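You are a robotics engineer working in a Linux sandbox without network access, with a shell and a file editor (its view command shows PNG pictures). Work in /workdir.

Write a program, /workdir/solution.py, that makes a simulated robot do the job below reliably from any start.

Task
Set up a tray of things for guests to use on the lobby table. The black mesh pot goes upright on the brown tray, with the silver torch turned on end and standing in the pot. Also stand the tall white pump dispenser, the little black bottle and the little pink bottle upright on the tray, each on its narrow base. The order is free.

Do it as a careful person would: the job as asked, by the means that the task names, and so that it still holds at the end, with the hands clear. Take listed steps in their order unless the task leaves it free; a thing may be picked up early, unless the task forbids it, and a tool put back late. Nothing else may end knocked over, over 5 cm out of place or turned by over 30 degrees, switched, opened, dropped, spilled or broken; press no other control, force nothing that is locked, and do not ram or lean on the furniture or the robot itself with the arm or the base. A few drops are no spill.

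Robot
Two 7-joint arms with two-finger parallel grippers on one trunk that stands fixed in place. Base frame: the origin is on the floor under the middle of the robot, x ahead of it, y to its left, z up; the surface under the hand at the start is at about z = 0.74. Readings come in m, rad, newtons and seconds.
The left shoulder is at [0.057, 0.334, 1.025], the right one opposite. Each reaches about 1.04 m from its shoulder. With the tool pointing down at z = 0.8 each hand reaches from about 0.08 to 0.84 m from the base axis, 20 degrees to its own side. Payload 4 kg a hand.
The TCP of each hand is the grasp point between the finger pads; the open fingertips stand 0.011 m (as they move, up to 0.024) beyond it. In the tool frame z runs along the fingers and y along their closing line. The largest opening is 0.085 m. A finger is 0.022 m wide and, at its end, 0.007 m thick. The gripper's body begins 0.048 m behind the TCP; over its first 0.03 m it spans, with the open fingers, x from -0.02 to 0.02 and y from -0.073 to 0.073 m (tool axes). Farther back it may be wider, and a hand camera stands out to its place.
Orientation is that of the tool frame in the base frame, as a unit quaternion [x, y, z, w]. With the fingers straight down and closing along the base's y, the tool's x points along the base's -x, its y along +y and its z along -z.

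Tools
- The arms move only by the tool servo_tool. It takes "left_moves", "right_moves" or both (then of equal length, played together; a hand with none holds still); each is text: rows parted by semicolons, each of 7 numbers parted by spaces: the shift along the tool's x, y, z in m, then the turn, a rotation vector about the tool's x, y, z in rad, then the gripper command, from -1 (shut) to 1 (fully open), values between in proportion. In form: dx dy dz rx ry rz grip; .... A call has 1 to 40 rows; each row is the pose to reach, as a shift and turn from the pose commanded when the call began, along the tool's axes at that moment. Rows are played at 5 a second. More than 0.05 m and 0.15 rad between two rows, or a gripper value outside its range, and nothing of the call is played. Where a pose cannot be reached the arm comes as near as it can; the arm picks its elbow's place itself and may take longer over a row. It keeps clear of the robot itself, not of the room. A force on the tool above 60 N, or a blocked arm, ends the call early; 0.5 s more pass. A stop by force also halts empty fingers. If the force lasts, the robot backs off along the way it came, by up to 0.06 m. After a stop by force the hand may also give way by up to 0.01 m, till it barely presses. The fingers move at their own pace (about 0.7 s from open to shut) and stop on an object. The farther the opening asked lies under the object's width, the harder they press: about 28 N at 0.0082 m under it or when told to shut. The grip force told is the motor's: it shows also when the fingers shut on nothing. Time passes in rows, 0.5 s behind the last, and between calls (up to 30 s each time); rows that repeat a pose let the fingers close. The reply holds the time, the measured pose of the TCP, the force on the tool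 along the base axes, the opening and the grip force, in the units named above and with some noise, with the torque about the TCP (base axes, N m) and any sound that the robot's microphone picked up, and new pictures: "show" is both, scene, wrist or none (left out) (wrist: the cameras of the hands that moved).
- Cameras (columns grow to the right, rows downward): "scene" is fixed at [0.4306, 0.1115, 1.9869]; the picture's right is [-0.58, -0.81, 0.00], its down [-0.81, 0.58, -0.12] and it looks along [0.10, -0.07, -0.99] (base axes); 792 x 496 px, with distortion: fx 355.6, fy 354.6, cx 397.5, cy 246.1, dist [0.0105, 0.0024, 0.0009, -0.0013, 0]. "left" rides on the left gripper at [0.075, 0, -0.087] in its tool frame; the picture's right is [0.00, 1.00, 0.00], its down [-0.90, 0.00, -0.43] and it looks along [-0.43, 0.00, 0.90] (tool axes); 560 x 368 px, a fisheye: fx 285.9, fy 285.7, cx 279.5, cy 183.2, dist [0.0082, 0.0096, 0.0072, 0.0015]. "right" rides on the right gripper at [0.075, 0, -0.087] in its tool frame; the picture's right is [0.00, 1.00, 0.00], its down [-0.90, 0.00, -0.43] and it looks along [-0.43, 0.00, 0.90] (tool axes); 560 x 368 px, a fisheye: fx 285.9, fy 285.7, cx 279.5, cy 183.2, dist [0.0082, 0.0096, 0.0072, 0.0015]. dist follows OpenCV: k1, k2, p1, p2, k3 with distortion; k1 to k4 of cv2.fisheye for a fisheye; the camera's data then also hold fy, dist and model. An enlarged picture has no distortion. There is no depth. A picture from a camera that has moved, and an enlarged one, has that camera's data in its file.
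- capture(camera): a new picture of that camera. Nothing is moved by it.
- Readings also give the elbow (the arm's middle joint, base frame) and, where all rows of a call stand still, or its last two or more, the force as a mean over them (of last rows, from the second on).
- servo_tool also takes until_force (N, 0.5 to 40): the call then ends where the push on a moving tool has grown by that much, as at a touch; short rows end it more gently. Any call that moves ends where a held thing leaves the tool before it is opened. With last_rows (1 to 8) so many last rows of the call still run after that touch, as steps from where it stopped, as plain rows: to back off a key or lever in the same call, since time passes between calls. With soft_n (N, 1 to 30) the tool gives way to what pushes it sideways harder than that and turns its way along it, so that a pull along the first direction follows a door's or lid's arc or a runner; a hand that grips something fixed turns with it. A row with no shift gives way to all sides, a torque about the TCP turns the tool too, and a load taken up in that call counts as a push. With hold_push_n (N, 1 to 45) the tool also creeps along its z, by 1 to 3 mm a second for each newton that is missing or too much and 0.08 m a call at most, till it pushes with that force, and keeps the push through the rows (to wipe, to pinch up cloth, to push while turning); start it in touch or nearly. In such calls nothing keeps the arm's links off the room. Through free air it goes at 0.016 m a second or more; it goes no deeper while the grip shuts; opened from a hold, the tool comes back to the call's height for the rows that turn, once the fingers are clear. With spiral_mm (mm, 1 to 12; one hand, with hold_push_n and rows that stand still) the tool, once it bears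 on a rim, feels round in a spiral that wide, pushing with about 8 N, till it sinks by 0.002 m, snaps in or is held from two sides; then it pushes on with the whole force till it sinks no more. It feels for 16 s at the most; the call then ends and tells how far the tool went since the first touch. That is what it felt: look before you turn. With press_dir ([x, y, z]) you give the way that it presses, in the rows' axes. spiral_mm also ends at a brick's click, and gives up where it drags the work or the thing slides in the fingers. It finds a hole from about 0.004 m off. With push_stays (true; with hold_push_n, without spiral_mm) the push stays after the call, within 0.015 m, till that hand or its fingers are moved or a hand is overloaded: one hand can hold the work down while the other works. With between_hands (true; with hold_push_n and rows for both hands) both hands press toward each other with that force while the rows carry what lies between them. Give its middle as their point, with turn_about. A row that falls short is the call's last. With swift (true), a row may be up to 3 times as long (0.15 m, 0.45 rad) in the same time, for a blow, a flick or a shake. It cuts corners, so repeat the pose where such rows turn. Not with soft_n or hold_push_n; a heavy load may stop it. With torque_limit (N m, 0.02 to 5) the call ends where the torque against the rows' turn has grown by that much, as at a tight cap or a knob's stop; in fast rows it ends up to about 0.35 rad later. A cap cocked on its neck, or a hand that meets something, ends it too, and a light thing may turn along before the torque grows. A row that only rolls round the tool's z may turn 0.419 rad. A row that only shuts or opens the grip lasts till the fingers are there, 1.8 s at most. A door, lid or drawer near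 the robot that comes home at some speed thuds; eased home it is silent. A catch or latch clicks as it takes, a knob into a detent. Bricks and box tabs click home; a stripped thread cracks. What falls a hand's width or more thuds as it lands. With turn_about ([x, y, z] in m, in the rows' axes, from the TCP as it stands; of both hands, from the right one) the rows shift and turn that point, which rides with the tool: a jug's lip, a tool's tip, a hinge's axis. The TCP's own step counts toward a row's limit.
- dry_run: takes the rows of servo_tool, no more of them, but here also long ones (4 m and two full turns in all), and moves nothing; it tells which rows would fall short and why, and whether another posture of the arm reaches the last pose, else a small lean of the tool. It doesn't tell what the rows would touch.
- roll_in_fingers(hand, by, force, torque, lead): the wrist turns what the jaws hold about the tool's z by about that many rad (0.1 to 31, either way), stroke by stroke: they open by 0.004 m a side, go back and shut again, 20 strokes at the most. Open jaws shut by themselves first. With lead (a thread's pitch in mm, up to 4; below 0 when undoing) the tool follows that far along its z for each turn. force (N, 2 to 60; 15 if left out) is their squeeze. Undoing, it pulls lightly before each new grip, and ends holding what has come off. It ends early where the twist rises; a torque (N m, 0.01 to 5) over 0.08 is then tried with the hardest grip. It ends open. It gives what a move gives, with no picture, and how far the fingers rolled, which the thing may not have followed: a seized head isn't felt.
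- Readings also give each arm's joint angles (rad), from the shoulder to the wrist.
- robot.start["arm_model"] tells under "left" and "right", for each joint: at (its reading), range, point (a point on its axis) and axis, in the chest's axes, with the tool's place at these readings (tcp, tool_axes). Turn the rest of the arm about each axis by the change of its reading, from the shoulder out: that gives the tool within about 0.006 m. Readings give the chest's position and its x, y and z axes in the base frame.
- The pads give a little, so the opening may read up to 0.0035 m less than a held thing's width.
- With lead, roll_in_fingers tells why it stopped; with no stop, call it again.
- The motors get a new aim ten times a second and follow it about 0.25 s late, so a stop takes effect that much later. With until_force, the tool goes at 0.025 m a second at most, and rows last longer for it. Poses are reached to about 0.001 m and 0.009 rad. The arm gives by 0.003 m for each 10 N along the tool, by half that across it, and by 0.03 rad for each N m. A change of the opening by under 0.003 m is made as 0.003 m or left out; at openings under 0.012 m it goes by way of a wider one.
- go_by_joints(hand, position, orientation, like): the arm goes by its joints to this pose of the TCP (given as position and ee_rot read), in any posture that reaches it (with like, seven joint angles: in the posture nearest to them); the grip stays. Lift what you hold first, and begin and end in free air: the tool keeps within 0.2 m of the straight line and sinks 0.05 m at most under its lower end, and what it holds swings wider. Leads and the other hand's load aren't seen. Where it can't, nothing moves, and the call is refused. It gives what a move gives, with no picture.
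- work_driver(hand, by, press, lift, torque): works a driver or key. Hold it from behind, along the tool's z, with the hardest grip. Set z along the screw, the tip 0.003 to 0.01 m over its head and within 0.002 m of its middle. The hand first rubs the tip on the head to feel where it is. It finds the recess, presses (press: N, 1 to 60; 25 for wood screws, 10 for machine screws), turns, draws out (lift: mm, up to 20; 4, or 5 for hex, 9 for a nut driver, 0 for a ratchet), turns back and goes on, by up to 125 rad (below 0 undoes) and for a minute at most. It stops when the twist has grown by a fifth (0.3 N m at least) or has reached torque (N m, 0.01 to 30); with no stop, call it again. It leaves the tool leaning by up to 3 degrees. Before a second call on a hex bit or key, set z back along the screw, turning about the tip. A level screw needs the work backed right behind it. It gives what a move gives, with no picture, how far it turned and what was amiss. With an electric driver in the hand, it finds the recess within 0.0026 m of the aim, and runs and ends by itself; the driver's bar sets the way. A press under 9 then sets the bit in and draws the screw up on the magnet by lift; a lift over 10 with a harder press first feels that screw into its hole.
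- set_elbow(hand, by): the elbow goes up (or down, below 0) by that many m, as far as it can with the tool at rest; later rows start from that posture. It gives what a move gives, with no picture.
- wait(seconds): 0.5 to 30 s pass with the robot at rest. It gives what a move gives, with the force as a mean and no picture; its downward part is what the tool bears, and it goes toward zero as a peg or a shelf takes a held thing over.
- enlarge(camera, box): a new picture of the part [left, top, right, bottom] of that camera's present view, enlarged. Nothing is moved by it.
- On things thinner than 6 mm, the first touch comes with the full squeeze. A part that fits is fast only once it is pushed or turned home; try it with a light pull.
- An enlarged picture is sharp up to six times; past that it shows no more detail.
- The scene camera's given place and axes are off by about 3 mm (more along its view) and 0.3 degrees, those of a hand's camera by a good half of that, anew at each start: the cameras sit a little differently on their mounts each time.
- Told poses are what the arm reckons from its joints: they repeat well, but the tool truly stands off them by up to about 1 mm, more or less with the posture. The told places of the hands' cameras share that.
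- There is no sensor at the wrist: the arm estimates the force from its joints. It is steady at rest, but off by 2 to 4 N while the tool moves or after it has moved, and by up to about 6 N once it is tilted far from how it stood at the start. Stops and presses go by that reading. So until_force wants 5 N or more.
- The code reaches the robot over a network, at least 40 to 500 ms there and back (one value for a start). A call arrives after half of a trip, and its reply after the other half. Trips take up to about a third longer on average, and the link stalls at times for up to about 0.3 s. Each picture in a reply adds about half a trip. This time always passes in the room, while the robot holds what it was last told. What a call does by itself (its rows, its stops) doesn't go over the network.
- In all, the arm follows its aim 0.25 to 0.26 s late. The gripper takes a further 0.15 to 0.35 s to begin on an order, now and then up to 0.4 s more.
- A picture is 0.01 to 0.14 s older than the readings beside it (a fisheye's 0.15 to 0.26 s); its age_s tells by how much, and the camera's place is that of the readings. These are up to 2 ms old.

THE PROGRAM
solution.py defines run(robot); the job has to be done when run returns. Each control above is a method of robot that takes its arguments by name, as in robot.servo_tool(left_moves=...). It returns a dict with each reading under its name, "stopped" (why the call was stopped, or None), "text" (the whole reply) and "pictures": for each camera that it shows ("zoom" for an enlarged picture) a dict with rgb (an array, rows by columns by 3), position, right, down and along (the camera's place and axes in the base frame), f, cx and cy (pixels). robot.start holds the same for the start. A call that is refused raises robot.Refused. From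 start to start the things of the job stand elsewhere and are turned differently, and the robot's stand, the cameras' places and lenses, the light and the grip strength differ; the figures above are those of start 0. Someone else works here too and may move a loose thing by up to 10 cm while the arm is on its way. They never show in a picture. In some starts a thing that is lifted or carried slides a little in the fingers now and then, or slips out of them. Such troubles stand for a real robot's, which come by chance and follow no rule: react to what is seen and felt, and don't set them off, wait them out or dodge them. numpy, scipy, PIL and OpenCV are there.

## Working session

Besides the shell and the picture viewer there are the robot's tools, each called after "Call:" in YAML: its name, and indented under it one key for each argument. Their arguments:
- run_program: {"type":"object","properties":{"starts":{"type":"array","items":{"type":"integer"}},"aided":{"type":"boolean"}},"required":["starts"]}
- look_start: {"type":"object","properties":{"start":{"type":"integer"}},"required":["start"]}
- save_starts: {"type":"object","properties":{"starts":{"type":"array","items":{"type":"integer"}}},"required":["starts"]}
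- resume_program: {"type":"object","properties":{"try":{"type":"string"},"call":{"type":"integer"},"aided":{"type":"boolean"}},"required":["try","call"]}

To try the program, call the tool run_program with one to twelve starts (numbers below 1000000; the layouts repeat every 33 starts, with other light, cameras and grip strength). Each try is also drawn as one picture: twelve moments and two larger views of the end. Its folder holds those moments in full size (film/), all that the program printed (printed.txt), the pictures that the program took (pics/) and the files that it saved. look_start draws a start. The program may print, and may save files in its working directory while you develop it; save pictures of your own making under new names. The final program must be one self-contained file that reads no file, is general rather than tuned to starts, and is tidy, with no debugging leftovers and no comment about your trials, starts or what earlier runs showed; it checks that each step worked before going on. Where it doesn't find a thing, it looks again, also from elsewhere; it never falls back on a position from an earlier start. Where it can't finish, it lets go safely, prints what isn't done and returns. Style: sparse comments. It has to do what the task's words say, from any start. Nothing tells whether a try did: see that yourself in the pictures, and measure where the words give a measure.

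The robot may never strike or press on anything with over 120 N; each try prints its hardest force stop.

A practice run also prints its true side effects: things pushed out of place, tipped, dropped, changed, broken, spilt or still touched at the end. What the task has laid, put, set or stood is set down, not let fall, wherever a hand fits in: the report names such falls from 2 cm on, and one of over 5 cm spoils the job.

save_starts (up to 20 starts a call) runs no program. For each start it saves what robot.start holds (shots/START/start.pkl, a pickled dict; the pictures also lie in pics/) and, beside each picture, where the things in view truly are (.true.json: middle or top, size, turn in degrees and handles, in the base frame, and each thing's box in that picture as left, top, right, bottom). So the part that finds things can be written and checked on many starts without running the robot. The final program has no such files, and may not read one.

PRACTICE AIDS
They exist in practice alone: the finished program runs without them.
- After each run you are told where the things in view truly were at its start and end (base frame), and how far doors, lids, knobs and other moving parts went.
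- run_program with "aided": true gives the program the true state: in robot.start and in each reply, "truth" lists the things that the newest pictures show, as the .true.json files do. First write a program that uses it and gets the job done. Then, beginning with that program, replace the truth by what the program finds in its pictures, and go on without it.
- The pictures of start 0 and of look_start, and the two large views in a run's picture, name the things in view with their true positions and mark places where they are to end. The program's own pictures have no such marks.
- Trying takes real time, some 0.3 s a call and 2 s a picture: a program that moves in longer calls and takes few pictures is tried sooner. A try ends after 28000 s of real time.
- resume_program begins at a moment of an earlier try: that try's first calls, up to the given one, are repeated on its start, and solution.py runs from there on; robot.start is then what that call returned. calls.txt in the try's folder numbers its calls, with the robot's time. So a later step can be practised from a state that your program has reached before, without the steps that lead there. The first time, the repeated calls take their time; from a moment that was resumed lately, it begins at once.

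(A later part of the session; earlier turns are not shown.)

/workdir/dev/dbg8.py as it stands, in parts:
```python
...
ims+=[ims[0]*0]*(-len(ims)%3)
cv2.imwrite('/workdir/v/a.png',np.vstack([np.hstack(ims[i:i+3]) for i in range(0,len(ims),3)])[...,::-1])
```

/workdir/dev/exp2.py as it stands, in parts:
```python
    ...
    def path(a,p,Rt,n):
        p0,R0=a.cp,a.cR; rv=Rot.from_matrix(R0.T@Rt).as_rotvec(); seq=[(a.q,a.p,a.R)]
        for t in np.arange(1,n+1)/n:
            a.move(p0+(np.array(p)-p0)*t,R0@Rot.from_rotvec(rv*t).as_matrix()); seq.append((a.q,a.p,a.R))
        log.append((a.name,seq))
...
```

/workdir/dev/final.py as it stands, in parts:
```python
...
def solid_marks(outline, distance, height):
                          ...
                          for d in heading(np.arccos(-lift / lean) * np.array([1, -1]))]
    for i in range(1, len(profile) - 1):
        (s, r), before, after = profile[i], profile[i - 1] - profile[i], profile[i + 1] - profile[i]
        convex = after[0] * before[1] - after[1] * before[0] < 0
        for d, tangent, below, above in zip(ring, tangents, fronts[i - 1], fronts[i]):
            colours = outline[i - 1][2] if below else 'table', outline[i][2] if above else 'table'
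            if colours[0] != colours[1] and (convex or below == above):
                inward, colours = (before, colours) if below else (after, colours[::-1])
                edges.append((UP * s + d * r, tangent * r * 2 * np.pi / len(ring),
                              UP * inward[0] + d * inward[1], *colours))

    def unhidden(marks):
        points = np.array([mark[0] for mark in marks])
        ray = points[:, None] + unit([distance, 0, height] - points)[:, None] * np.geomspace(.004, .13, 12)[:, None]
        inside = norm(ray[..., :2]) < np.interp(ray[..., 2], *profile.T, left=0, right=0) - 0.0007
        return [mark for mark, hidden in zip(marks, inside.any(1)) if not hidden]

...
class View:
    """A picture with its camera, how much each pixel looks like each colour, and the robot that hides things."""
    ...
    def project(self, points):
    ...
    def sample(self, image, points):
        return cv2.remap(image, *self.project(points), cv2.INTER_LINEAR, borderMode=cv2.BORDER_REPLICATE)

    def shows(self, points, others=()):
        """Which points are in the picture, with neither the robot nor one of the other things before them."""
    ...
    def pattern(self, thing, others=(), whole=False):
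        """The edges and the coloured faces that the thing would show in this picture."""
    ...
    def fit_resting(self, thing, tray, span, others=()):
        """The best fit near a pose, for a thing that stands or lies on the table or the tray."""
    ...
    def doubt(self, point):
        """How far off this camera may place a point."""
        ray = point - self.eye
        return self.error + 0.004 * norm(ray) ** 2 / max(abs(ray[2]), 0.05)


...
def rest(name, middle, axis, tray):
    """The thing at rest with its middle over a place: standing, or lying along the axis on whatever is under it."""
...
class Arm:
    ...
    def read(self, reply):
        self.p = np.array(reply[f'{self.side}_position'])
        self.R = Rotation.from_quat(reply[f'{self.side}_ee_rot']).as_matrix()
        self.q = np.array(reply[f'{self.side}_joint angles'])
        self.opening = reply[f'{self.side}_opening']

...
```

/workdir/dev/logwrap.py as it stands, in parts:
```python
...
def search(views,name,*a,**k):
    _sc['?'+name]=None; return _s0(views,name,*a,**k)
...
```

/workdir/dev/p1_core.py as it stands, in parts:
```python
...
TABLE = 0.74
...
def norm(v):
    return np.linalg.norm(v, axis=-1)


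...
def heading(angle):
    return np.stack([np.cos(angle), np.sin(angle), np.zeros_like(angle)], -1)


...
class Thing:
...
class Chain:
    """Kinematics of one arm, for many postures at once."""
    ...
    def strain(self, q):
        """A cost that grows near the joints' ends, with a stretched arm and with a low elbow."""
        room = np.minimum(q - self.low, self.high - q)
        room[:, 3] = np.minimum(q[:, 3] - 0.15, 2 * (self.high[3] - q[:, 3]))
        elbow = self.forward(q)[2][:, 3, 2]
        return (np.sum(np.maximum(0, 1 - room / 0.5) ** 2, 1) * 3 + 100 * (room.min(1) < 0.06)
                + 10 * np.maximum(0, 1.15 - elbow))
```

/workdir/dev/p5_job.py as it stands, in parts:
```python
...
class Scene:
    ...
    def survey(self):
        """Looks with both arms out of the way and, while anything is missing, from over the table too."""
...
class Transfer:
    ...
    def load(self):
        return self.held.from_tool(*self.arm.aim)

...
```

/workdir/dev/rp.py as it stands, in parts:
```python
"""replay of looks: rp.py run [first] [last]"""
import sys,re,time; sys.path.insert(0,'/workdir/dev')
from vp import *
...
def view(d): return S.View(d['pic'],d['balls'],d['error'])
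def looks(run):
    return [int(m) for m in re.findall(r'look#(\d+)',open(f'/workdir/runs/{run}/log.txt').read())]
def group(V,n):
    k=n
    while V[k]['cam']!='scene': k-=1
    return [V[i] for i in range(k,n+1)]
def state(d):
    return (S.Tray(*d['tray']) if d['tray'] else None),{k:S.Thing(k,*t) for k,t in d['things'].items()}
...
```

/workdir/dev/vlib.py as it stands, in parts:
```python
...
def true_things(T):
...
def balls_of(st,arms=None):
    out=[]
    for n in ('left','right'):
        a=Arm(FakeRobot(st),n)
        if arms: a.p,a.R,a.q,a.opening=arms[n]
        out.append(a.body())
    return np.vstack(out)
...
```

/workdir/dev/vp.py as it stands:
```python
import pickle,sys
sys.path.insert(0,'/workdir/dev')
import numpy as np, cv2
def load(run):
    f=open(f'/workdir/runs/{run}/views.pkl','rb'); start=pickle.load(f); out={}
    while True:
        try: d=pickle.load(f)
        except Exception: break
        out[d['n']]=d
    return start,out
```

Call:
run_program:
  starts: [105,211,212,213,214,215,216,221]
  aided: true

```text
start 105: the program ran to its end; ended at 433 s after 244 calls; force stops 0; side effects: none; picture: runs/014_start105/film.png
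truly, at the start (base frame, m): pen pot middle [0.66, 0.154, 0.789], turned -173.0 degrees; guest room tray middle [0.469, 0.038, 0.75], turned 86.0 degrees; torch middle [0.277, 0.071, 0.762], turned 89.0 degrees; hand gel pump bottle middle [0.627, -0.124, 0.825], turned -2.0 degrees; shoe spray bottle middle [0.426, -0.219, 0.787], turned -28.0 degrees; lotion bottle middle [0.216, -0.243, 0.787], turned -50.0 degrees; hand gel pump middle [0.627, -0.133, 0.934], slid to -0.0 (shut 0.0, open 0.014); desk bell middle [0.741, -0.21, 0.771], turned -90.0 degrees
truly, at the end (base frame, m): pen pot middle [0.51, 0.094, 0.793], turned 172.0 degrees; guest room tray middle [0.469, 0.038, 0.75], turned 86.0 degrees; torch middle [0.515, 0.096, 0.83], turned 81.0 degrees; dryer stand middle [4.962, 1.406, 0.631], turned -90.0 degrees; hand gel pump bottle middle [0.512, -0.056, 0.829], turned 81.0 degrees; shoe spray bottle middle [0.41, 0.03, 0.791], turned -15.0 degrees; lotion bottle middle [0.425, 0.155, 0.791], turned 21.0 degrees
truly, parts that move: hand gel pump slides from 0 (shut) to 14 (open) mm: -0 at the start, -0 to -0 on the way, -0 at the end
Setback with the torch: it is no longer where it was.
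Setback with the pump dispenser: there is no way to its place.
The tray is set.

start 211: the program ran to its end; ended at 366 s after 240 calls; force stops 0; side effects: none; picture: runs/014_start211/film.png
truly, at the start (base frame, m): pen pot middle [0.469, 0.343, 0.789], turned 14.0 degrees; guest room tray middle [0.559, 0.073, 0.75], turned 81.0 degrees; torch middle [0.293, 0.134, 0.762], turned -10.0 degrees; hand gel pump bottle middle [0.838, 0.233, 0.825], turned -124.0 degrees; shoe spray bottle middle [0.469, -0.155, 0.787], turned -31.0 degrees; lotion bottle middle [0.285, -0.188, 0.787], turned 24.0 degrees; hand gel pump middle [0.83, 0.238, 0.934], slid to -0.0 (shut 0.0, open 0.014); desk bell middle [0.73, -0.21, 0.771], turned -90.0 degrees
truly, at the end (base frame, m): pen pot middle [0.606, 0.137, 0.793], turned -10.0 degrees; guest room tray middle [0.559, 0.073, 0.75], turned 81.0 degrees; torch middle [0.605, 0.132, 0.83], turned 46.0 degrees; dryer stand middle [4.962, 1.406, 0.631], turned -90.0 degrees; hand gel pump bottle middle [0.593, -0.028, 0.829], turned -89.0 degrees; shoe spray bottle middle [0.503, 0.074, 0.791], turned 4.0 degrees; lotion bottle middle [0.487, -0.023, 0.791], turned -25.0 degrees
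truly, parts that move: hand gel pump slides from 0 (shut) to 14 (open) mm: -0 at the start, -0 to -0 on the way, -0 at the end
Setback with the pump dispenser: the arm was held up.
Setback with the pink bottle: it is not between the fingers.
The tray is set.

start 212: the program ran to its end; ended at 287 s after 173 calls; force stops 0; side effects: none; picture: runs/014_start212/film.png
truly, at the start (base frame, m): pen pot middle [0.675, 0.35, 0.789], turned 50.0 degrees; guest room tray middle [0.584, 0.127, 0.75], turned 92.0 degrees; torch middle [0.323, 0.133, 0.762], turned -114.0 degrees; hand gel pump bottle middle [0.786, 0.197, 0.825], turned -38.0 degrees; shoe spray bottle middle [0.394, 0.007, 0.787], turned 118.0 degrees; lotion bottle middle [0.469, -0.073, 0.787], turned -113.0 degrees; hand gel pump middle [0.78, 0.19, 0.934], slid to -0.0 (shut 0.0, open 0.014)
truly, at the end (base frame, m): pen pot middle [0.611, 0.188, 0.793], turned 21.0 degrees; guest room tray middle [0.584, 0.127, 0.75], turned 92.0 degrees; torch middle [0.613, 0.191, 0.83], turned 69.0 degrees; dryer stand middle [4.962, 1.406, 0.631], turned -90.0 degrees; hand gel pump bottle middle [0.627, 0.042, 0.829], turned -1.0 degrees; shoe spray bottle middle [0.523, 0.12, 0.791], turned 143.0 degrees; lotion bottle middle [0.523, 0.024, 0.791], turned -101.0 degrees
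truly, parts that move: hand gel pump slides from 0 (shut) to 14 (open) mm: -0 at the start, -0 to -0 on the way, -0 at the end
The tray is set.

start 213: the program ran to its end; ended at 329 s after 203 calls; force stops 0; side effects: none; picture: runs/014_start213/film.png
truly, at the start (base frame, m): pen pot middle [0.325, 0.35, 0.789], turned 140.0 degrees; guest room tray middle [0.465, 0.024, 0.75], turned 103.0 degrees; torch middle [0.28, 0.034, 0.762], turned 89.0 degrees; hand gel pump bottle middle [0.698, -0.04, 0.825], turned 99.0 degrees; shoe spray bottle middle [0.588, -0.213, 0.787], turned -120.0 degrees; lotion bottle middle [0.334, -0.211, 0.787], turned 31.0 degrees; hand gel pump middle [0.707, -0.039, 0.934], slid to -0.0 (shut 0.0, open 0.014)
truly, at the end (base frame, m): pen pot middle [0.485, 0.086, 0.793], turned 108.0 degrees; guest room tray middle [0.465, 0.024, 0.75], turned 103.0 degrees; torch middle [0.485, 0.088, 0.83], turned -99.0 degrees; dryer stand middle [5.012, 1.406, 0.631], turned -90.0 degrees; hand gel pump bottle middle [0.53, -0.064, 0.829], turned 158.0 degrees; shoe spray bottle middle [0.427, -0.104, 0.791], turned -179.0 degrees; lotion bottle middle [0.41, -0.003, 0.791], turned 56.0 degrees
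truly, parts that move: hand gel pump slides from 0 (shut) to 14 (open) mm: -0 at the start, -0 to -0 on the way, -0 at the end
Setback with the mesh pot: it is not between the fingers.
The tray is set.

start 214: the program ran to its end; ended at 339 s after 213 calls; force stops 0; side effects: none; picture: runs/014_start214/film.png
truly, at the start (base frame, m): pen pot middle [0.744, 0.269, 0.789], turned 87.0 degrees; guest room tray middle [0.606, 0.017, 0.75], turned -110.0 degrees; torch middle [0.537, 0.298, 0.762], turned -140.0 degrees; hand gel pump bottle middle [0.854, -0.016, 0.825], turned 179.0 degrees; shoe spray bottle middle [0.455, -0.248, 0.787], turned 67.0 degrees; lotion bottle middle [0.385, -0.197, 0.787], turned -133.0 degrees
truly, at the end (base frame, m): pen pot middle [0.616, -0.053, 0.793], turned 51.0 degrees; guest room tray middle [0.606, 0.017, 0.75], turned -110.0 degrees; torch middle [0.606, -0.057, 0.83], turned -39.0 degrees; dryer stand middle [5.112, 1.406, 0.631], turned -90.0 degrees; hand gel pump bottle middle [0.684, 0.096, 0.829], turned 119.0 degrees; shoe spray bottle middle [0.554, 0.046, 0.791], turned 55.0 degrees; lotion bottle middle [0.512, -0.064, 0.791], turned -109.0 degrees
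truly, parts that move: hand gel pump slides from 0 (shut) to 14 (open) mm: -0 at the start, -0 to -0 on the way, -0 at the end
The tray is set.

start 215: the program ran to its end; ended at 414 s after 211 calls; force stops 0; side effects: none; picture: runs/014_start215/film.png
truly, at the start (base frame, m): pen pot middle [0.519, 0.25, 0.789], turned 57.0 degrees; guest room tray middle [0.535, -0.002, 0.75], turned -172.0 degrees; torch middle [0.276, 0.268, 0.762], turned 117.0 degrees; hand gel pump bottle middle [0.762, -0.107, 0.825], turned 5.0 degrees; shoe spray bottle middle [0.254, -0.289, 0.787], turned 147.0 degrees; lotion bottle middle [0.305, 0.098, 0.787], turned -79.0 degrees; hand gel pump middle [0.763, -0.116, 0.934], slid to -0.0 (shut 0.0, open 0.014); desk bell middle [0.73, -0.26, 0.771], turned -90.0 degrees
truly, at the end (base frame, m): pen pot middle [0.467, 0.022, 0.793], turned 27.0 degrees; guest room tray middle [0.535, -0.002, 0.75], turned -172.0 degrees; torch middle [0.462, 0.013, 0.83], turned 9.0 degrees; dryer stand middle [4.962, 1.358, 0.631], turned -90.0 degrees; hand gel pump bottle middle [0.619, 0.031, 0.829], turned -1.0 degrees; shoe spray bottle middle [0.431, -0.08, 0.791], turned -142.0 degrees; lotion bottle middle [0.525, -0.061, 0.791], turned -116.0 degrees
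truly, parts that move: hand gel pump slides from 0 (shut) to 14 (open) mm: -0 at the start, -0 to -0 on the way, -0 at the end
Setback with the torch: it slipped out of the grip.
The tray is set.

start 216: the program ran to its end; ended at 380 s after 189 calls; force stops 0; side effects: none; picture: runs/014_start216/film.png
truly, at the start (base frame, m): pen pot middle [0.667, 0.191, 0.789], turned 23.0 degrees; guest room tray middle [0.599, -0.119, 0.75], turned -177.0 degrees; torch middle [0.258, 0.151, 0.762], turned 47.0 degrees; hand gel pump bottle middle [0.805, 0.027, 0.825], turned 161.0 degrees; shoe spray bottle middle [0.595, -0.327, 0.787], turned 129.0 degrees; lotion bottle middle [0.34, -0.146, 0.787], turned 166.0 degrees; hand gel pump middle [0.808, 0.035, 0.934], slid to -0.0 (shut 0.0, open 0.014)
truly, at the end (base frame, m): pen pot middle [0.533, -0.085, 0.793], turned -10.0 degrees; guest room tray middle [0.599, -0.119, 0.75], turned -177.0 degrees; torch middle [0.529, -0.087, 0.83], turned 95.0 degrees; dryer stand middle [4.962, 1.306, 0.631], turned -90.0 degrees; hand gel pump bottle middle [0.688, -0.092, 0.829], turned 113.0 degrees; shoe spray bottle middle [0.587, -0.172, 0.791], turned 142.0 degrees; lotion bottle middle [0.494, -0.174, 0.791], turned 130.0 degrees
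truly, parts that move: hand gel pump slides from 0 (shut) to 14 (open) mm: -0 at the start, -0 to -0 on the way, -0 at the end
The tray is set.

start 221: the program ran to its end; ended at 335 s after 202 calls; force stops 0; side effects: none; picture: runs/014_start221/film.png
truly, at the start (base frame, m): pen pot middle [0.512, 0.358, 0.789], turned -169.0 degrees; guest room tray middle [0.553, 0.123, 0.75], turned 74.0 degrees; torch middle [0.306, 0.233, 0.762], turned -79.0 degrees; hand gel pump bottle middle [0.757, 0.013, 0.825], turned -148.0 degrees; shoe spray bottle middle [0.513, -0.101, 0.787], turned -132.0 degrees; lotion bottle middle [0.219, 0.126, 0.787], turned -22.0 degrees; hand gel pump middle [0.752, 0.021, 0.934], slid to -0.0 (shut 0.0, open 0.014)
truly, at the end (base frame, m): pen pot middle [0.566, 0.065, 0.793], turned 148.0 degrees; guest room tray middle [0.553, 0.123, 0.75], turned 74.0 degrees; torch middle [0.567, 0.066, 0.83], turned 105.0 degrees; dryer stand middle [4.962, 1.408, 0.631], turned -90.0 degrees; hand gel pump bottle middle [0.532, 0.226, 0.829], turned -136.0 degrees; shoe spray bottle middle [0.466, 0.036, 0.791], turned -108.0 degrees; lotion bottle middle [0.494, 0.13, 0.791], turned -57.0 degrees; hand gel pump middle [0.526, 0.232, 0.938], slid to -0.0 (shut 0.0, open 0.014)
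truly, parts that move: hand gel pump slides from 0 (shut) to 14 (open) mm: -0 at the start, -0 to -0 on the way, -0 at the end
Setback with the torch: it is no longer where it was.
The tray is set.
```

```bash
cd /workdir; rm -rf runs/014_*/pics; cat > dev/an.py <<'E'
import sys,re,glob
for r in sorted(sum((glob.glob(f'/workdir/runs/{a}*') for a in sys.argv[1:]),[])):
    L=open(r+'/log.txt').read().split('\n'); keep=set()
    for i,l in enumerate(L):
        if re.search('SETBACK|stop:|sound|REFUSED|MISSING|Error|staging|bold|PUT BACK|touch False',l): keep.add(i)
        if 'SETBACK' in l:
            keep.add(i-1); keep.add(max(k for k in range(i) if re.search(r'\] [A-Z]{3,5} (left|right)',L[k])))
            keep.add(next((k for k in range(i,len(L)) if re.search(r'\] [A-Z]{3,5} (left|right)',L[k])),i))
        m=re.search(r'leg#\d+ True ([\d.]+)@(-?\d+)',l)
        if m and (float(m[1])<.4 or abs(int(m[2]))>4): keep.add(i)
        m=re.search(r'touch True dz (-?\d+)',l)
        if m and abs(int(m[1]))>5: keep.add(i)
        if 'look#' in l and (any(int(e)>11 for e in re.findall(r' e(\d+)',l)) or '?' in l and i>0): keep.add(i)
    print('==',r.split('/')[-1],L[-2][:34])
    for i in sorted(keep):
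        l=L[i]
        if 'look#' in l:
            a=l.split('|'); l=a[0]+' '.join('|'+x for x in a[1:] if '?' in x or 'MISS' in x or any(int(e)>11 for e in re.findall(r' e(\d+)',x)))
        print(re.sub(r'\s+',' ',l).replace('; the commanded pose is now the measured one','')[:190])
E
python3 dev/an.py 014
```

```text
== 014_start105 [244 432s] real 1516s cpu 77s {'po
[42 72s] TORCH left cost 3.9 tilt 80 cam 1 [0.279 0.157 0.763] [ 0.005 -0.999 -0.05 ]
[51 88s] look#29 tray 0.74 e4 |torch? 0.79(0.8) e2L 
[51 88s] SETBACK it is no longer where it was
[56 101s] TORCH right cost 3.4 tilt 65 cam 1 bold [0.346 0.205 0.763] [-0.154 -0.987 -0.05 ]
[65 126s] look#38 tray 0.73 e2 |pink? 0.56(0.8) e109L 
[90 155s] look#52 tray 0.69 e2 |pink? 0.64 e5 
[98 183s] PUMP left cost 2.7 tilt 70 cam 1 [ 0.634 -0.12 0.74 ] spout 0.6
[107 200s] look#61 tray 0.60 e4 |torch 0.80 e16 
[126 219s] look#72 tray 0.48 e22 
[135 233s] look#78 tray 0.46 e247 |torch 0.66 e13 
[145 255s] leg#83 True 0.58@-7 op 0.0575 rel [-30. 0. 13.] tilt 0 foot 0.872
[152 260s] look#88 tray 0.50 e1 |torch 0.81 e13 
[152 260s] SETBACK there is no way to its place
[152 260s] PUT BACK op 0.0575
[162 304s] look#91 tray 0.55 e2 |pump? 0.84 e6 
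[162 304s] BLACK left cost 1.4 tilt 20 cam 1 [ 0.427 -0.217 0.74 ] [0. 0. 1.]
[171 324s] look#97 tray 0.60 e2 |pot 0.63(0.8) e13 
== 014_start211 [240 366s] real 1239s cpu 55s {'po
[75 114s] look#43 tray 0.79 e3 |pink? 0.48 MISSING |pot? 0.49(0.9) e4 
[83 142s] look#46 tray 0.77 e4 |pink? 0.65 e5 
[83 142s] PUMP right cost 3.8 tilt 70 cam 1 [0.845 0.238 0.74 ] spout -0.0
[88 151s] look#49 tray 0.72 e3 |black? 0.38 MISSING 
[92 156s] look#52 tray 0.75 e4 |black? 0.61 e7 
[97 165s] stop: stopped in row 4 (right hand): the arm was blocked
[98 165s] leg#55 True 0.93@0 op 0.0578 rel [-30. -1. 7.] tilt 2 foot 0.746
[98 165s] SETBACK the arm was held up
[98 165s] PUT BACK op 0.0578
[106 179s] look#58 tray 0.77 e4 |pump? 0.71 e8 
[106 179s] PUMP right cost 3.5 tilt 70 cam 1 [0.836 0.235 0.74 ] spout -0.0
[111 188s] look#61 tray 0.72 e3 |black? 0.37 MISSING 
[115 193s] look#64 tray 0.72 e4 |black? 0.62 e7 
[140 216s] look#78 tray 0.74 e4 |black? 0.53 e7 
[153 249s] look#84 tray 0.78 e4 |torch? 0.54 e2 
[186 293s] PINK left cost 1.9 tilt 20 cam -1 [ 0.286 -0.183 0.74 ] [0. 0. 1.]
[195 308s] look#108 tray 0.75 e6 |pink? 0.55 e4 
[197 313s] SETBACK it is not between the fingers
[204 326s] PINK right cost 1.9 tilt 40 cam 1 [ 0.286 -0.183 0.74 ] [0. 0. 1.]
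== 014_start212 [173 286s] real 990s cpu 33s {'pot
== 014_start213 [203 329s] real 1223s cpu 43s {'po
[5 8s] POT right cost 0.8 tilt 15 cam 1 [0.326 0.347 0.74 ] [0. 0. 1.]
[14 39s] look#9 tray 0.80 e4 
[16 42s] SETBACK it is not between the fingers
[23 58s] look#13 tray 0.78 e4 |pot? 0.60 e3 
[23 58s] POT right cost 0.8 tilt 15 cam 1 [0.366 0.279 0.74 ] [0. 0. 1.]
[104 176s] look#59 tray 0.80 e5 |black? 0.46(0.4) MISSING 
[123 193s] look#70 tray 0.80 e5 |black? 0.46(0.4) MISSING 
[131 220s] look#73 tray 0.76 e5 |black? 0.77 e2 
== 014_start214 [213 338s] real 1164s cpu 34s {'po
== 014_start215 [211 412s] real 1310s cpu 37s {'po
[43 96s] TORCH right cost 4.0 tilt 80 cam 1 [0.238 0.343 0.763] [ 0.446 -0.894 -0.05 ]
[52 121s] look#29 tray 0.78 e2 |torch 0.56 e36L 
[57 131s] stop: stopped in row 5 (right hand): the held thing left the tool
[57 131s] SETBACK it slipped out of the grip
[57 131s] PUT BACK op 0.0
[64 152s] look#34 tray 0.76 e4 |torch? 0.76 e2L 
[64 152s] TORCH left cost 5.4 tilt 80 cam 1 [0.237 0.27 0.763] [ 0.54 -0.84 -0.05]
[125 252s] leg#68 True 0.79@-9 op 0.0572 rel [-30. -0. 8.] tilt 0 foot 0.784
== 014_start216 [189 377s] real 1186s cpu 36s {'po
[38 76s] look#22 tray 0.71 e5 |pink? 0.54 e1 
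[55 125s] look#31 tray 0.75 e7 |torch 0.68 e14L 
[78 172s] touch True dz -15 op 0.0295
== 014_start221 [202 335s] real 1195s cpu 39s {'po
[49 96s] TORCH left cost 8.0 tilt 50 cam 1 [0.321 0.15 0.763] [-0.181 0.982 -0.05 ]
[58 113s] look#32 tray 0.69 e7 |torch? 0.73 e2L 
[58 113s] SETBACK it is no longer where it was
[63 128s] TORCH right cost 5.3 tilt 80 cam 1 [0.321 0.059 0.763] [-0.167 0.985 -0.05 ]
[72 143s] look#41 tray 0.83 e2 |pink? 0.55 e1 
```

```bash
cd /workdir; cat > dev/show.py <<'E'
"""show.py run:n,n,n ... draws believed (green) and true (cyan) things and robot balls"""
import sys; sys.path.insert(0,'/workdir/dev')
from rp import *
ims=[]
for a in sys.argv[1:]:
    run,ns=a.split(':'); st,V=load(run)
    for n in map(int,ns.split(',')):
        d=V[n]; v=view(d); im=d['pic']['rgb'].copy(); k=500/im.shape[1]; k=min(k,330/im.shape[0]); im=cv2.resize(im,None,fx=k,fy=k,interpolation=cv2.INTER_AREA)
        tray,T=state(d)
        def dots(P,col):
            if len(P):
                for u,w in zip(*v.project(np.array(P))):
                    if abs(u)<5000 and abs(w)<5000: cv2.circle(im,(int(round((u+.5)*k-.5)),int(round((w+.5)*k-.5))),0,col,-1)
        for t in T.values(): dots(v.pattern(t,[o for o in T.values() if o is not t]).edges,(0,255,0))
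        if tray:
            P=np.array([np.append(tray.centre+(np.array(c)*S.TRAY_HALF)@tray.axes,.758) for s in np.linspace(-1,1,25) for c in((s,1),(s,-1),(1,s),(-1,s))]); dots(P[v.shows(P,list(T.values()))],(0,255,255))
        cv2.putText(im,f"{run[-3:]} {n} {d['cam']}",(4,16),0,.5,(255,0,0),2)
        o=np.zeros((330,500,3),np.uint8); o[:im.shape[0],:im.shape[1]]=im[:330,:500]; ims.append(o)
while len(ims)%3: ims.append(ims[0]*0)
cv2.imwrite('/workdir/v/a.png',np.vstack([np.hstack(ims[i:i+3]) for i in range(0,len(ims),3)])[...,::-1])
E
python3 dev/show.py 014_start105:70,71,72,89,90,91 014_start215:27,28,29 014_start211:106,107,109
```

```text
(no output)
```

View /workdir/v/a.png

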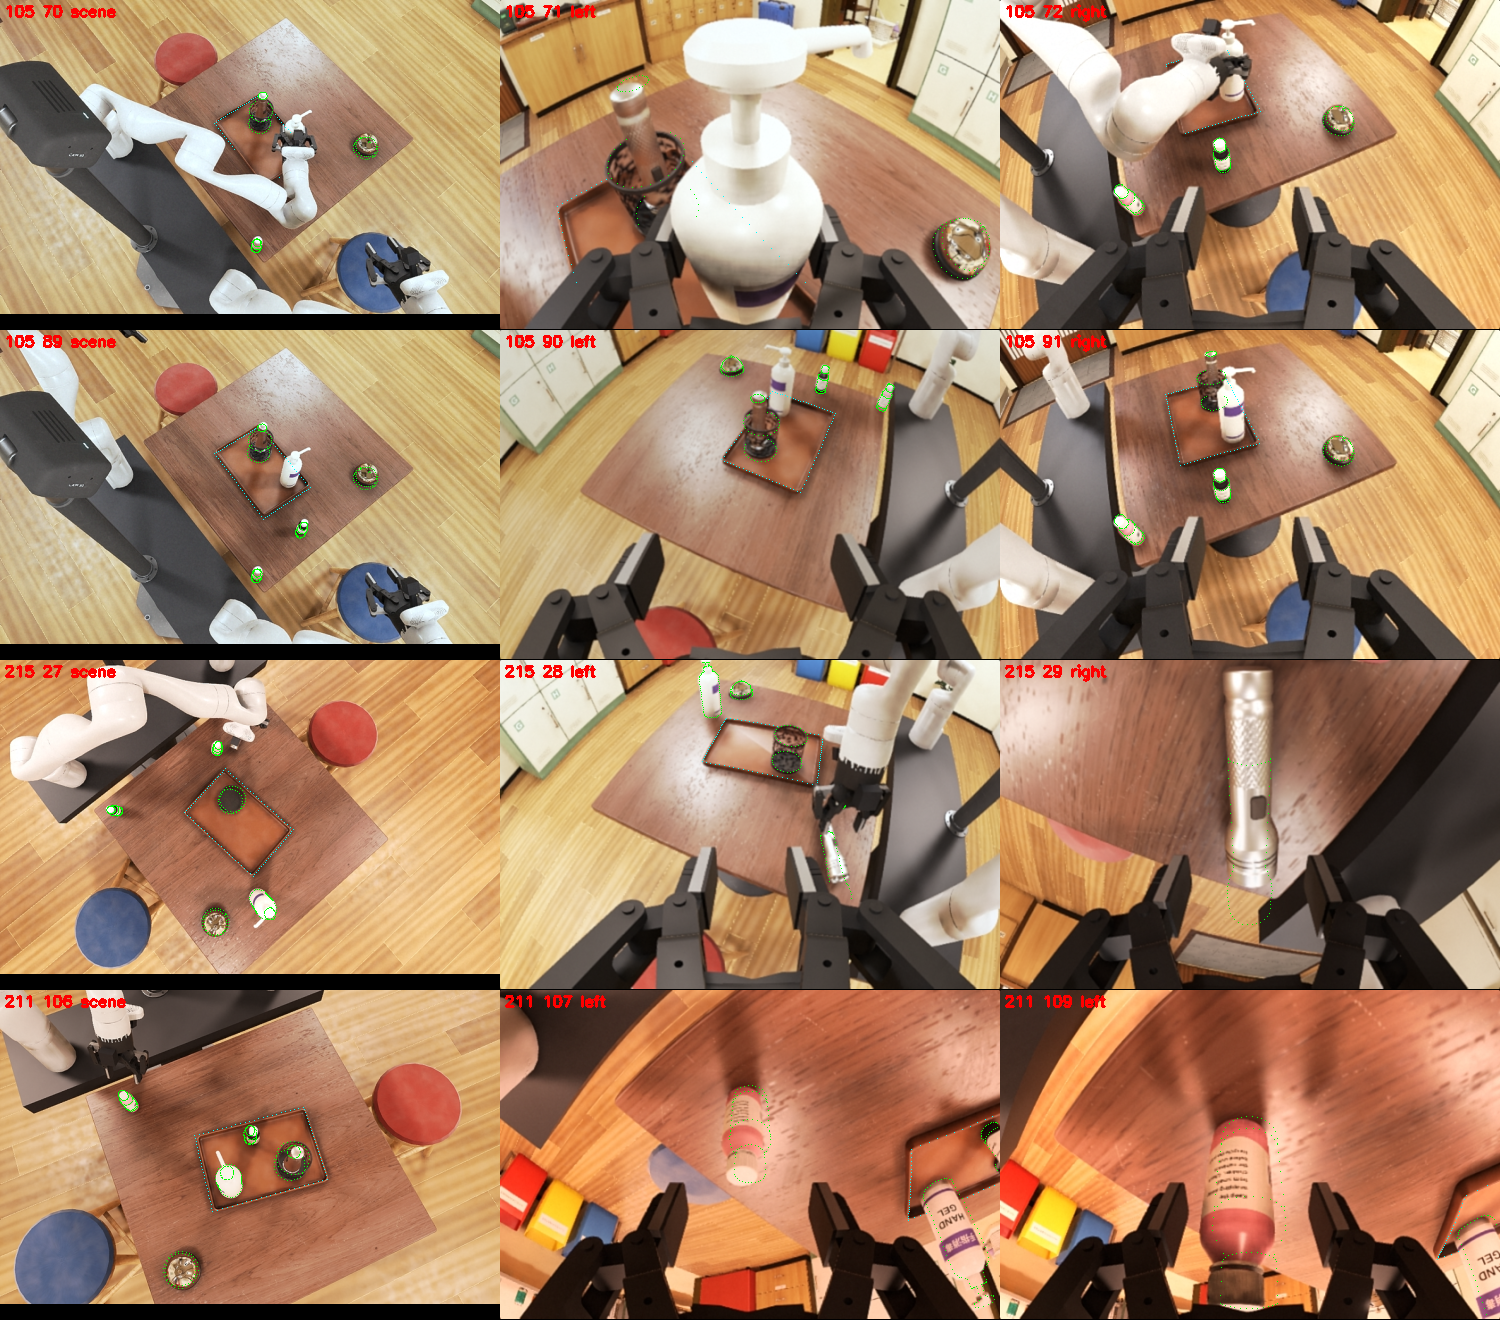

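```bash
cd /workdir; python3 - <<'E'
import sys; sys.path.insert(0,'dev')
from rp import *
for run,ns in (('014_start215',range(23,35)),('014_start216',range(25,34))):
    st,V=load(run)
    for n in ns:
        d=V[n]; t=d['truth']['torch']; b=d['things'].get('torch'); print(n,d['call'],d['cam'],t['centre'],t['yaw'],b and (b[0]+b[1]*.0835))
    g=group(V,ns[6]); tray,T=state(g[0]); th=T.pop('torch')
    for x in g:
        v=view(x); s=v.fit_resting(th,tray,.014,list(T.values())); print(x['cam'],round(s.score,2),round(s.seen,2),s.thing.middle,v.doubt(th.middle))
E
sed -n '/TORCH/,/shut/p' runs/014_start216/log.txt | cut -c1-150; grep -A1 shut runs/014_start215/log.txt | sed -n 4,8p; sed -n 92,98p runs/014_start211/calls.txt
```

```text
23 43 right [0.276, 0.268, 0.762] 117.0 [0.275 0.264 0.759]
24 46 scene [0.276, 0.268, 0.762] 117.0 [0.275 0.269 0.759]
25 47 left [0.276, 0.268, 0.762] 117.0 [0.275 0.269 0.759]
26 48 right [0.276, 0.268, 0.762] 117.0 [0.275 0.269 0.759]
27 50 scene [0.302, 0.216, 0.762] 117.0 [0.277 0.271 0.759]
28 51 left [0.302, 0.216, 0.762] 117.0 [0.277 0.271 0.759]
29 52 right [0.302, 0.216, 0.762] 117.0 [0.277 0.271 0.759]
30 54 right [0.302, 0.216, 0.762] 117.0 [0.287 0.248 0.759]
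31 56 right [0.301, 0.216, 0.762] 117.0 None
32 62 scene [0.28, 0.201, 0.757] 120.0 None
33 63 left [0.28, 0.201, 0.757] 120.0 None
34 64 right [0.28, 0.201, 0.757] 120.0 None
scene 0.0 0.0 [0.277 0.271 0.759] 0.009130294653678782
left 0.7 0.74 [0.284 0.248 0.759] 0.004398124308494272
right 0.52 1.0 [0.29  0.248 0.759] 0.003197818943141921
25 46 right [0.258, 0.151, 0.762] 47.0 [0.258 0.153 0.759]
26 49 scene [0.258, 0.151, 0.762] 47.0 [0.258 0.153 0.759]
27 50 left [0.258, 0.151, 0.762] 47.0 [0.258 0.153 0.759]
28 51 right [0.258, 0.151, 0.762] 47.0 [0.258 0.153 0.759]
29 53 scene [0.258, 0.151, 0.762] 47.0 [0.257 0.151 0.759]
30 54 left [0.258, 0.151, 0.762] 47.0 [0.257 0.151 0.759]
31 55 right [0.258, 0.151, 0.762] 47.0 [0.257 0.151 0.759]
32 57 right [0.258, 0.151, 0.762] 47.0 [0.267 0.162 0.759]
33 59 right [0.257, 0.152, 0.762] 47.0 None
scene 0.75 0.89 [0.255 0.165 0.759] 0.009029853044903762
left 0.71 1.0 [0.262 0.152 0.759] 0.0050106106083602255
right 0.64 0.74 [0.274 0.169 0.759] 0.002751963997332321
[46 104s] TORCH right cost 4.2 tilt 80 cam -1   [0.314 0.215 0.763] [-0.669 -0.742 -0.05 ]
[51 119s]   look#28 tray 0.79 e3 |pump 0.74 e5 |black 0.68 e2 |pink 0.76 e2 |torch 0.74 e1L |pot 0.62 e3 |bell 0.66 e3
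[55 125s]   look#31 tray 0.75 e7 |pump 0.74 e6 |black 0.70 e2 |pink 0.66 e2 |torch 0.68 e14L |pot 0.58 e3 |bell 0.65 e3
[58 134s]    shut op 0.0295 rel [22. -1. 12.] tilt 0 foot 0.74
[55 129s]    shut op 0.0297 rel [-2.  2.  7.] tilt 0 foot 0.74
[57 131s]   stop: stopped in row 5 (right hand): the held thing left the tool; the commanded pose is now the measured one
--
[76 177s]    shut op 0.0297 rel [-34.   3.  20.] tilt 108 foot 0.723
[79 180s]    leg#43 True 0.92@0 op 0.0297 rel [-35.   3.  19.] tilt 108 foot 0.794
92 156.5 s capture
93 160.8 s servo_tool
94 160.9 s capture
95 163.1 s servo_tool
96 163.1 s capture
97 165.4 s servo_tool
98 165.4 s capture
```

```bash
cd /workdir; cat > dev/mkset.py <<'E'
"""collects looks into one compact set"""
import sys; sys.path.insert(0,'dev')
from rp import *
import glob,os
out=[]
for run in sorted(os.path.basename(p) for p in glob.glob('runs/01[1-4]_*')):
    st,V=load(run)
    for n in looks(run):
        g=group(V,n)
        if len(g)>3 or not g[0]['tray']: continue
        d=g[0]
        if d['truth']['torch']['foot_top_z'][1]<.82 and d['load'] and d['load'][0]=='torch' and 'torch' in d['things']: out.append((run,n,g))
pickle.dump(out,open('v/torchset.pkl','wb')); print(len(out))
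E
python3 dev/mkset.py; cat > dev/ev9.py <<'E'
import sys; sys.path.insert(0,'dev')
from rp import *
D=pickle.load(open('v/torchset.pkl','rb'))
def true_torch(t):
    c=np.array(t['centre']); a=-S.heading(np.radians(t['yaw'])); return S.rest('torch',c,a,None)
rng=np.random.default_rng(0); E={}
for run,n,g in D:
    tray,T=state(g[0]); T.pop('torch'); tt=true_torch(g[0]['truth']['torch'])
    for x in g:
        v=view(x); o=list(T.values())
        if v.pattern(tt,o).seen<.3: continue
        k=x['cam'] if x['cam']=='scene' else 'near' if S.norm(v.eye-tt.middle)<.28 else 'far'
        s=v.fit_resting(tt,tray,.014,o); e=s.thing.middle-tt.middle
        off=[v.fit_resting(S.Thing('torch',tt.base+tt.axis*[1,1,0]*d,tt.axis),tray,.004,o).score for d in(-.035,.035)]
        E.setdefault(k,[]).append((e@tt.axis*1000,S.norm(e-tt.axis*(e@tt.axis))*1000,s.score,s.score-max(off),s.seen))
for k,e in E.items():
    e=np.array(e); print(k,len(e),'along mean %.1f sd %.1f max %.0f'%(e[:,0].mean(),e[:,0].std(),abs(e[:,0]).max()),'side %.1f'%e[:,1].mean(),'score',np.percentile(e[:,2],[0,10,50]),'margin',np.percentile(e[:,3],[0,10,50]))
    if k=='near': print(e[:,0].round())
E
python3 dev/ev9.py
```

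```text
54
scene 43 along mean 0.6 sd 6.9 max 13 side 4.6 score [0.678 0.733 0.798] margin [0.024 0.11  0.166]
far 86 along mean -0.5 sd 4.9 max 21 side 2.3 score [0.541 0.709 0.803] margin [0.017 0.039 0.16 ]
near 22 along mean 0.7 sd 2.7 max 7 side 2.0 score [0.609 0.618 0.641] margin [-0.032  0.039  0.112]
[-1. -1.  3.  3.  2.  2.  2.  2.  0. -0. -1. -3. -2.  7.  3.  2.  4. -3. -4. -1.  0. -0.]
```

```bash
cd /workdir; export OMP_NUM_THREADS=1 OPENBLAS_NUM_THREADS=1; for f in 2.5 5; do mkdir -p /tmp/x$f; sed "s|tangent \* r \* 2 \* np.pi / len(ring)|tangent * r * $f * 2 * np.pi / len(ring)|" dev/final.py > /tmp/x$f/final.py; (sed "1s|.*|import sys; sys.path.insert(0,'/tmp/x$f'); import final; sys.path.insert(0,'dev')|" dev/ev9.py > /tmp/x$f/e.py; python3 /tmp/x$f/e.py > /tmp/x$f/o) & done; wait; cat /tmp/x*/o
```

```text
scene 43 along mean 0.7 sd 6.8 max 13 side 4.8 score [0.678 0.732 0.783] margin [0.079 0.162 0.216]
far 86 along mean 0.8 sd 3.9 max 21 side 2.3 score [0.537 0.679 0.802] margin [0.028 0.083 0.22 ]
near 22 along mean 1.4 sd 3.1 max 7 side 1.9 score [0.574 0.616 0.639] margin [0.021 0.075 0.177]
[-1. -1.  6.  3.  6.  2.  2.  2.  7.  0. -0. -3. -2.  7.  3.  3.  4. -3. -3. -1.  0. -0.]
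scene 43 along mean 1.0 sd 6.5 max 12 side 4.9 score [0.677 0.732 0.774] margin [0.145 0.198 0.268]
far 86 along mean 1.0 sd 3.9 max 20 side 2.3 score [0.533 0.647 0.802] margin [0.03  0.121 0.263]
near 22 along mean 1.7 sd 3.1 max 8 side 1.5 score [0.544 0.603 0.647] margin [-0.024  0.136  0.222]
[-0. -0.  6.  3.  6.  2.  3.  4.  6.  1. -0. -3. -2.  8.  3.  3.  4. -3. -3. -0.  0.  0.]
```

```bash
cd /workdir; python3 - <<'E'
import sys; sys.path.insert(0,'dev')
from rp import *
st,V=load('014_start211'); ch=S.Chain(st,'right'); print(ch.low,ch.high)
for n in (49,52,53,54,55,65,66,67,68):
    p,R,q,o=V[n]['arms']['right']; print(n,p,R[:,2],q,ch.strain(q[None]))
d=V[109]; tray,T=state(d); print([view(d).fit_resting(S.Thing(*d['load']),tray,s).score for s in(.004,.014)])
E
python3 dev/show.py 014_start211:50,51,52,53,54,55; sed -n '/PUMP/,/touch/p' runs/014_start211/log.txt | cut -c1-120 | tail -14
```

```text
[-3.054 -2.199 -3.054  0.035 -3.054 -2.042 -3.054] [3.054 2.199 3.054 2.531 3.054 2.042 3.054]
49 [0.798 0.156 1.08 ] [ 0.471  0.814 -0.34 ] [ 0.061  1.087 -0.932  0.923 -0.098  0.342  0.97 ] [0.]
52 [0.793 0.153 0.889] [ 0.473  0.814 -0.338] [-0.017  1.442 -1.126  1.059  0.033  0.091  1.223] [0.655]
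53 [0.84  0.236 0.854] [ 0.471  0.814 -0.34 ] [ 0.274  1.588 -1.126  0.503  0.042  0.321  1.232] [1.527]
54 [0.84  0.235 0.855] [ 0.471  0.814 -0.34 ] [ 0.274  1.587 -1.124  0.503  0.042  0.323  1.229] [1.523]
55 [0.835 0.234 0.864] [ 0.454  0.811 -0.368] [ 0.272  1.543 -1.054  0.525  0.033  0.344  1.136] [1.268]
65 [0.831 0.234 0.84 ] [ 0.469  0.813 -0.345] [ 0.248  1.611 -1.189  0.564  0.161  0.279  1.185] [1.452]
66 [0.832 0.233 0.84 ] [ 0.468  0.814 -0.345] [ 0.246  1.609 -1.189  0.565  0.161  0.281  1.185] [1.441]
67 [0.833 0.233 0.892] [ 0.469  0.814 -0.341] [ 0.241  1.517 -1.122  0.593  0.147  0.298  1.089] [1.008]
68 [0.751 0.145 0.886] [ 0.284  0.897 -0.34 ] [-0.091  1.513 -1.272  1.042  0.192  0.353  1.274] [0.949]
[np.float64(0.1498498376800016), np.float64(0.17275783562666738)]
[111 188s]   look#61 tray 0.72 e3 |pump 0.71 e3 |black? 0.37 MISSING |pink 0.59 e5 |torch 0.63 e2 |pot 0.57(0.8) e4 |bel
[115 193s]   look#64 tray 0.72 e4 |pump 0.68 e3 |black? 0.62 e7 |pink 0.60 e5 |torch 0.71 e2 |pot 0.57 e4 |bell 0.69 e2
[118 201s]    shut op 0.0574 rel [-15.  -0.   3.] tilt 0 foot 0.74
[121 204s]    leg#67 True 0.92@0 op 0.0574 rel [-15.   0.   3.] tilt 0 foot 0.791
[123 207s]    leg#68 True 0.83@0 op 0.0574 rel [-15.   0.   2.] tilt 0 foot 0.785
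[125 208s]    leg#69 True 0.89@0 op 0.0574 rel [-15.  -1.   3.] tilt 0 foot 0.786
[127 209s]    leg#70 True 0.89@0 op 0.0574 rel [-16.   1.   3.] tilt 0 foot 0.786
[129 211s]    leg#71 True 0.91@0 op 0.0574 rel [-15.   0.   3.] tilt 0 foot 0.786
[131 212s]    leg#72 True 0.90@0 op 0.0574 rel [-14.  -0.   3.] tilt 0 foot 0.786
[133 213s]    leg#73 True 0.91@0 op 0.0574 rel [-14.   0.   3.] tilt 0 foot 0.786
[135 214s]    leg#74 True 0.91@0 op 0.0574 rel [-15.  -0.   3.] tilt 0 foot 0.785
[137 216s]    leg#75 True 0.92@0 op 0.0574 rel [-15.   0.   2.] tilt 0 foot 0.785
[140 216s]   look#78 tray 0.74 e4 |black? 0.53 e7 |pink 0.60 e5 |torch 0.66 e2 |pot 0.59 e4 |bell 0.69 e2
[141 222s]    touch True dz 1 op 0.0574
```

View /workdir/v/a.png

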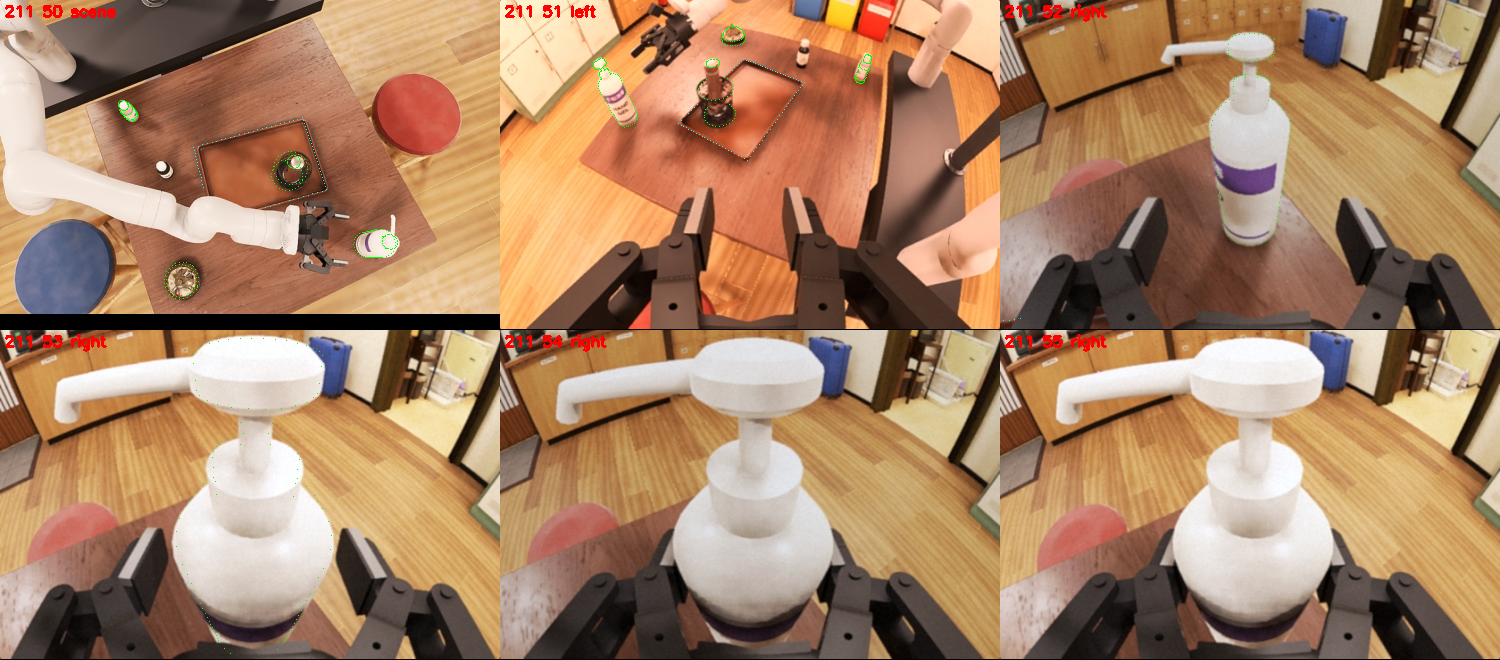

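```bash
cd /workdir; export OMP_NUM_THREADS=1 OPENBLAS_NUM_THREADS=1; cat > dev/ev10.py <<'E'
exec(open('/workdir/dev/vlib.py').read())
G=np.array(list(product(np.linspace(.3,.8,26),np.linspace(-.28,.32,30),[TABLE])))
rows=[]
for r in sorted(glob.glob('runs/009_*')+glob.glob('runs/010_*')):
    e,st=pickle.load(open(f'{r}/survey.pkl','rb')); tray,T=true_things(e['truth'])
    B=balls_of(st,e['arms']); Vs=[View(p,B,er) for p,er in zip(e['pics'],(.004,.002,.002))]
    for k,v in enumerate(Vs):
        c=v.sample(v.rgb,G[v.shows(G)][None])[0]; lr=np.log((c[:,0]+5)/(c[:,1]+5)); lb=np.log((c[:,2]+5)/(c[:,1]+5))
        p=v.fit_resting(T['pump'],tray,.01).thing; pt=v.pattern(p); w=v.sample(v.rgb,pt.faces[None])[0]; w=np.median(w,0)
        rows.append((k,np.median(lr),np.median(lb),np.median(c[:,1]),np.log(w[0]/w[1]),np.log(w[2]/w[1]),w[1]))
R=np.array(rows)
for k in range(3):
    x=R[R[:,0]==k,1:]; print(k,x.mean(0),x.std(0),x.min(0),x.max(0)); print(' corr',np.corrcoef(x[:,0],x[:,3])[0,1],np.corrcoef(x[:,1],x[:,4])[0,1],np.polyfit(x[:,0],x[:,3],1),np.polyfit(x[:,1],x[:,4],1))
import pickle
sys.path.insert(0,'dev'); from vp import load
st,V=load('014_start211')
for n in (49,50,51,52,107,109):
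    d=V[n]; v=View(d['pic'],d['balls'],0); c=v.sample(v.rgb,G[v.shows(G)][None])[0] if v.shows(G).any() else np.ones((1,3)); print(n,len(c),np.median(np.log((c[:,0]+5)/(c[:,1]+5))),np.median(np.log((c[:,2]+5)/(c[:,1]+5))),np.median(c[:,1]))
E
python3 dev/ev10.py
```

```text
Traceback (most recent call last):
  File "/workdir/dev/ev10.py", line 9, in <module>
    p=v.fit_resting(T['pump'],tray,.01).thing; pt=v.pattern(p); w=v.sample(v.rgb,pt.faces[None])[0]; w=np.median(w,0)
                                                                  ~~~~~~~~^^^^^^^^^^^^^^^^^^^^^^
  File "<string>", line 117, in sample
cv2.error: OpenCV(4.12.0) /io/opencv/modules/imgproc/src/imgwarp.cpp:1703: error: (-215:Assertion failed) !_map1.empty() in function 'remap'
```

```bash
cd /workdir; export OMP_NUM_THREADS=1 OPENBLAS_NUM_THREADS=1; sed -i "s/        p=v.fit_resting(T\['pump'\]/        if v.pattern(T['pump']).seen<.5: continue\n&/" dev/ev10.py; python3 dev/ev10.py
```

```text
0 [  0.418  -0.263 102.033   0.05   -0.058 221.115] [ 0.034  0.029  9.094  0.033  0.036 19.988] [  0.344  -0.339  81.023  -0.011  -0.184 181.088] [  0.52   -0.209 118.495   0.146  -0.019 253.683]
 corr 0.14332729482429168 -0.06971326247636597 [ 0.14  -0.009] [-0.086 -0.081]
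1 [  0.364  -0.217 122.694   0.087  -0.1   216.103] [ 0.027  0.023  8.6    0.028  0.021 15.946] [  0.322  -0.26  110.887   0.019  -0.138 185.769] [  0.437  -0.189 140.744   0.129  -0.071 248.733]
 corr 0.5735818602022608 0.18017042512802683 [ 0.609 -0.135] [ 0.162 -0.065]
2 [  0.392  -0.249 120.743   0.06   -0.073 225.725] [ 0.038  0.024  8.563  0.028  0.017 15.225] [  0.344  -0.288 105.002   0.021  -0.123 183.73 ] [  0.478  -0.2   131.822   0.128  -0.055 244.518]
 corr 0.5344912153892403 0.527307673371874 [ 0.388 -0.092] [0.371 0.019]
49 43 0.4319803 -0.24339144 75.06452
50 601 0.46738696 -0.30176777 95.82823
51 766 0.5718104 -0.3443572 108.55637
52 66 0.39914706 -0.19917944 74.102615
107 394 0.5078997 -0.3355573 118.13458
109 241 0.51594967 -0.31417167 125.81897
```

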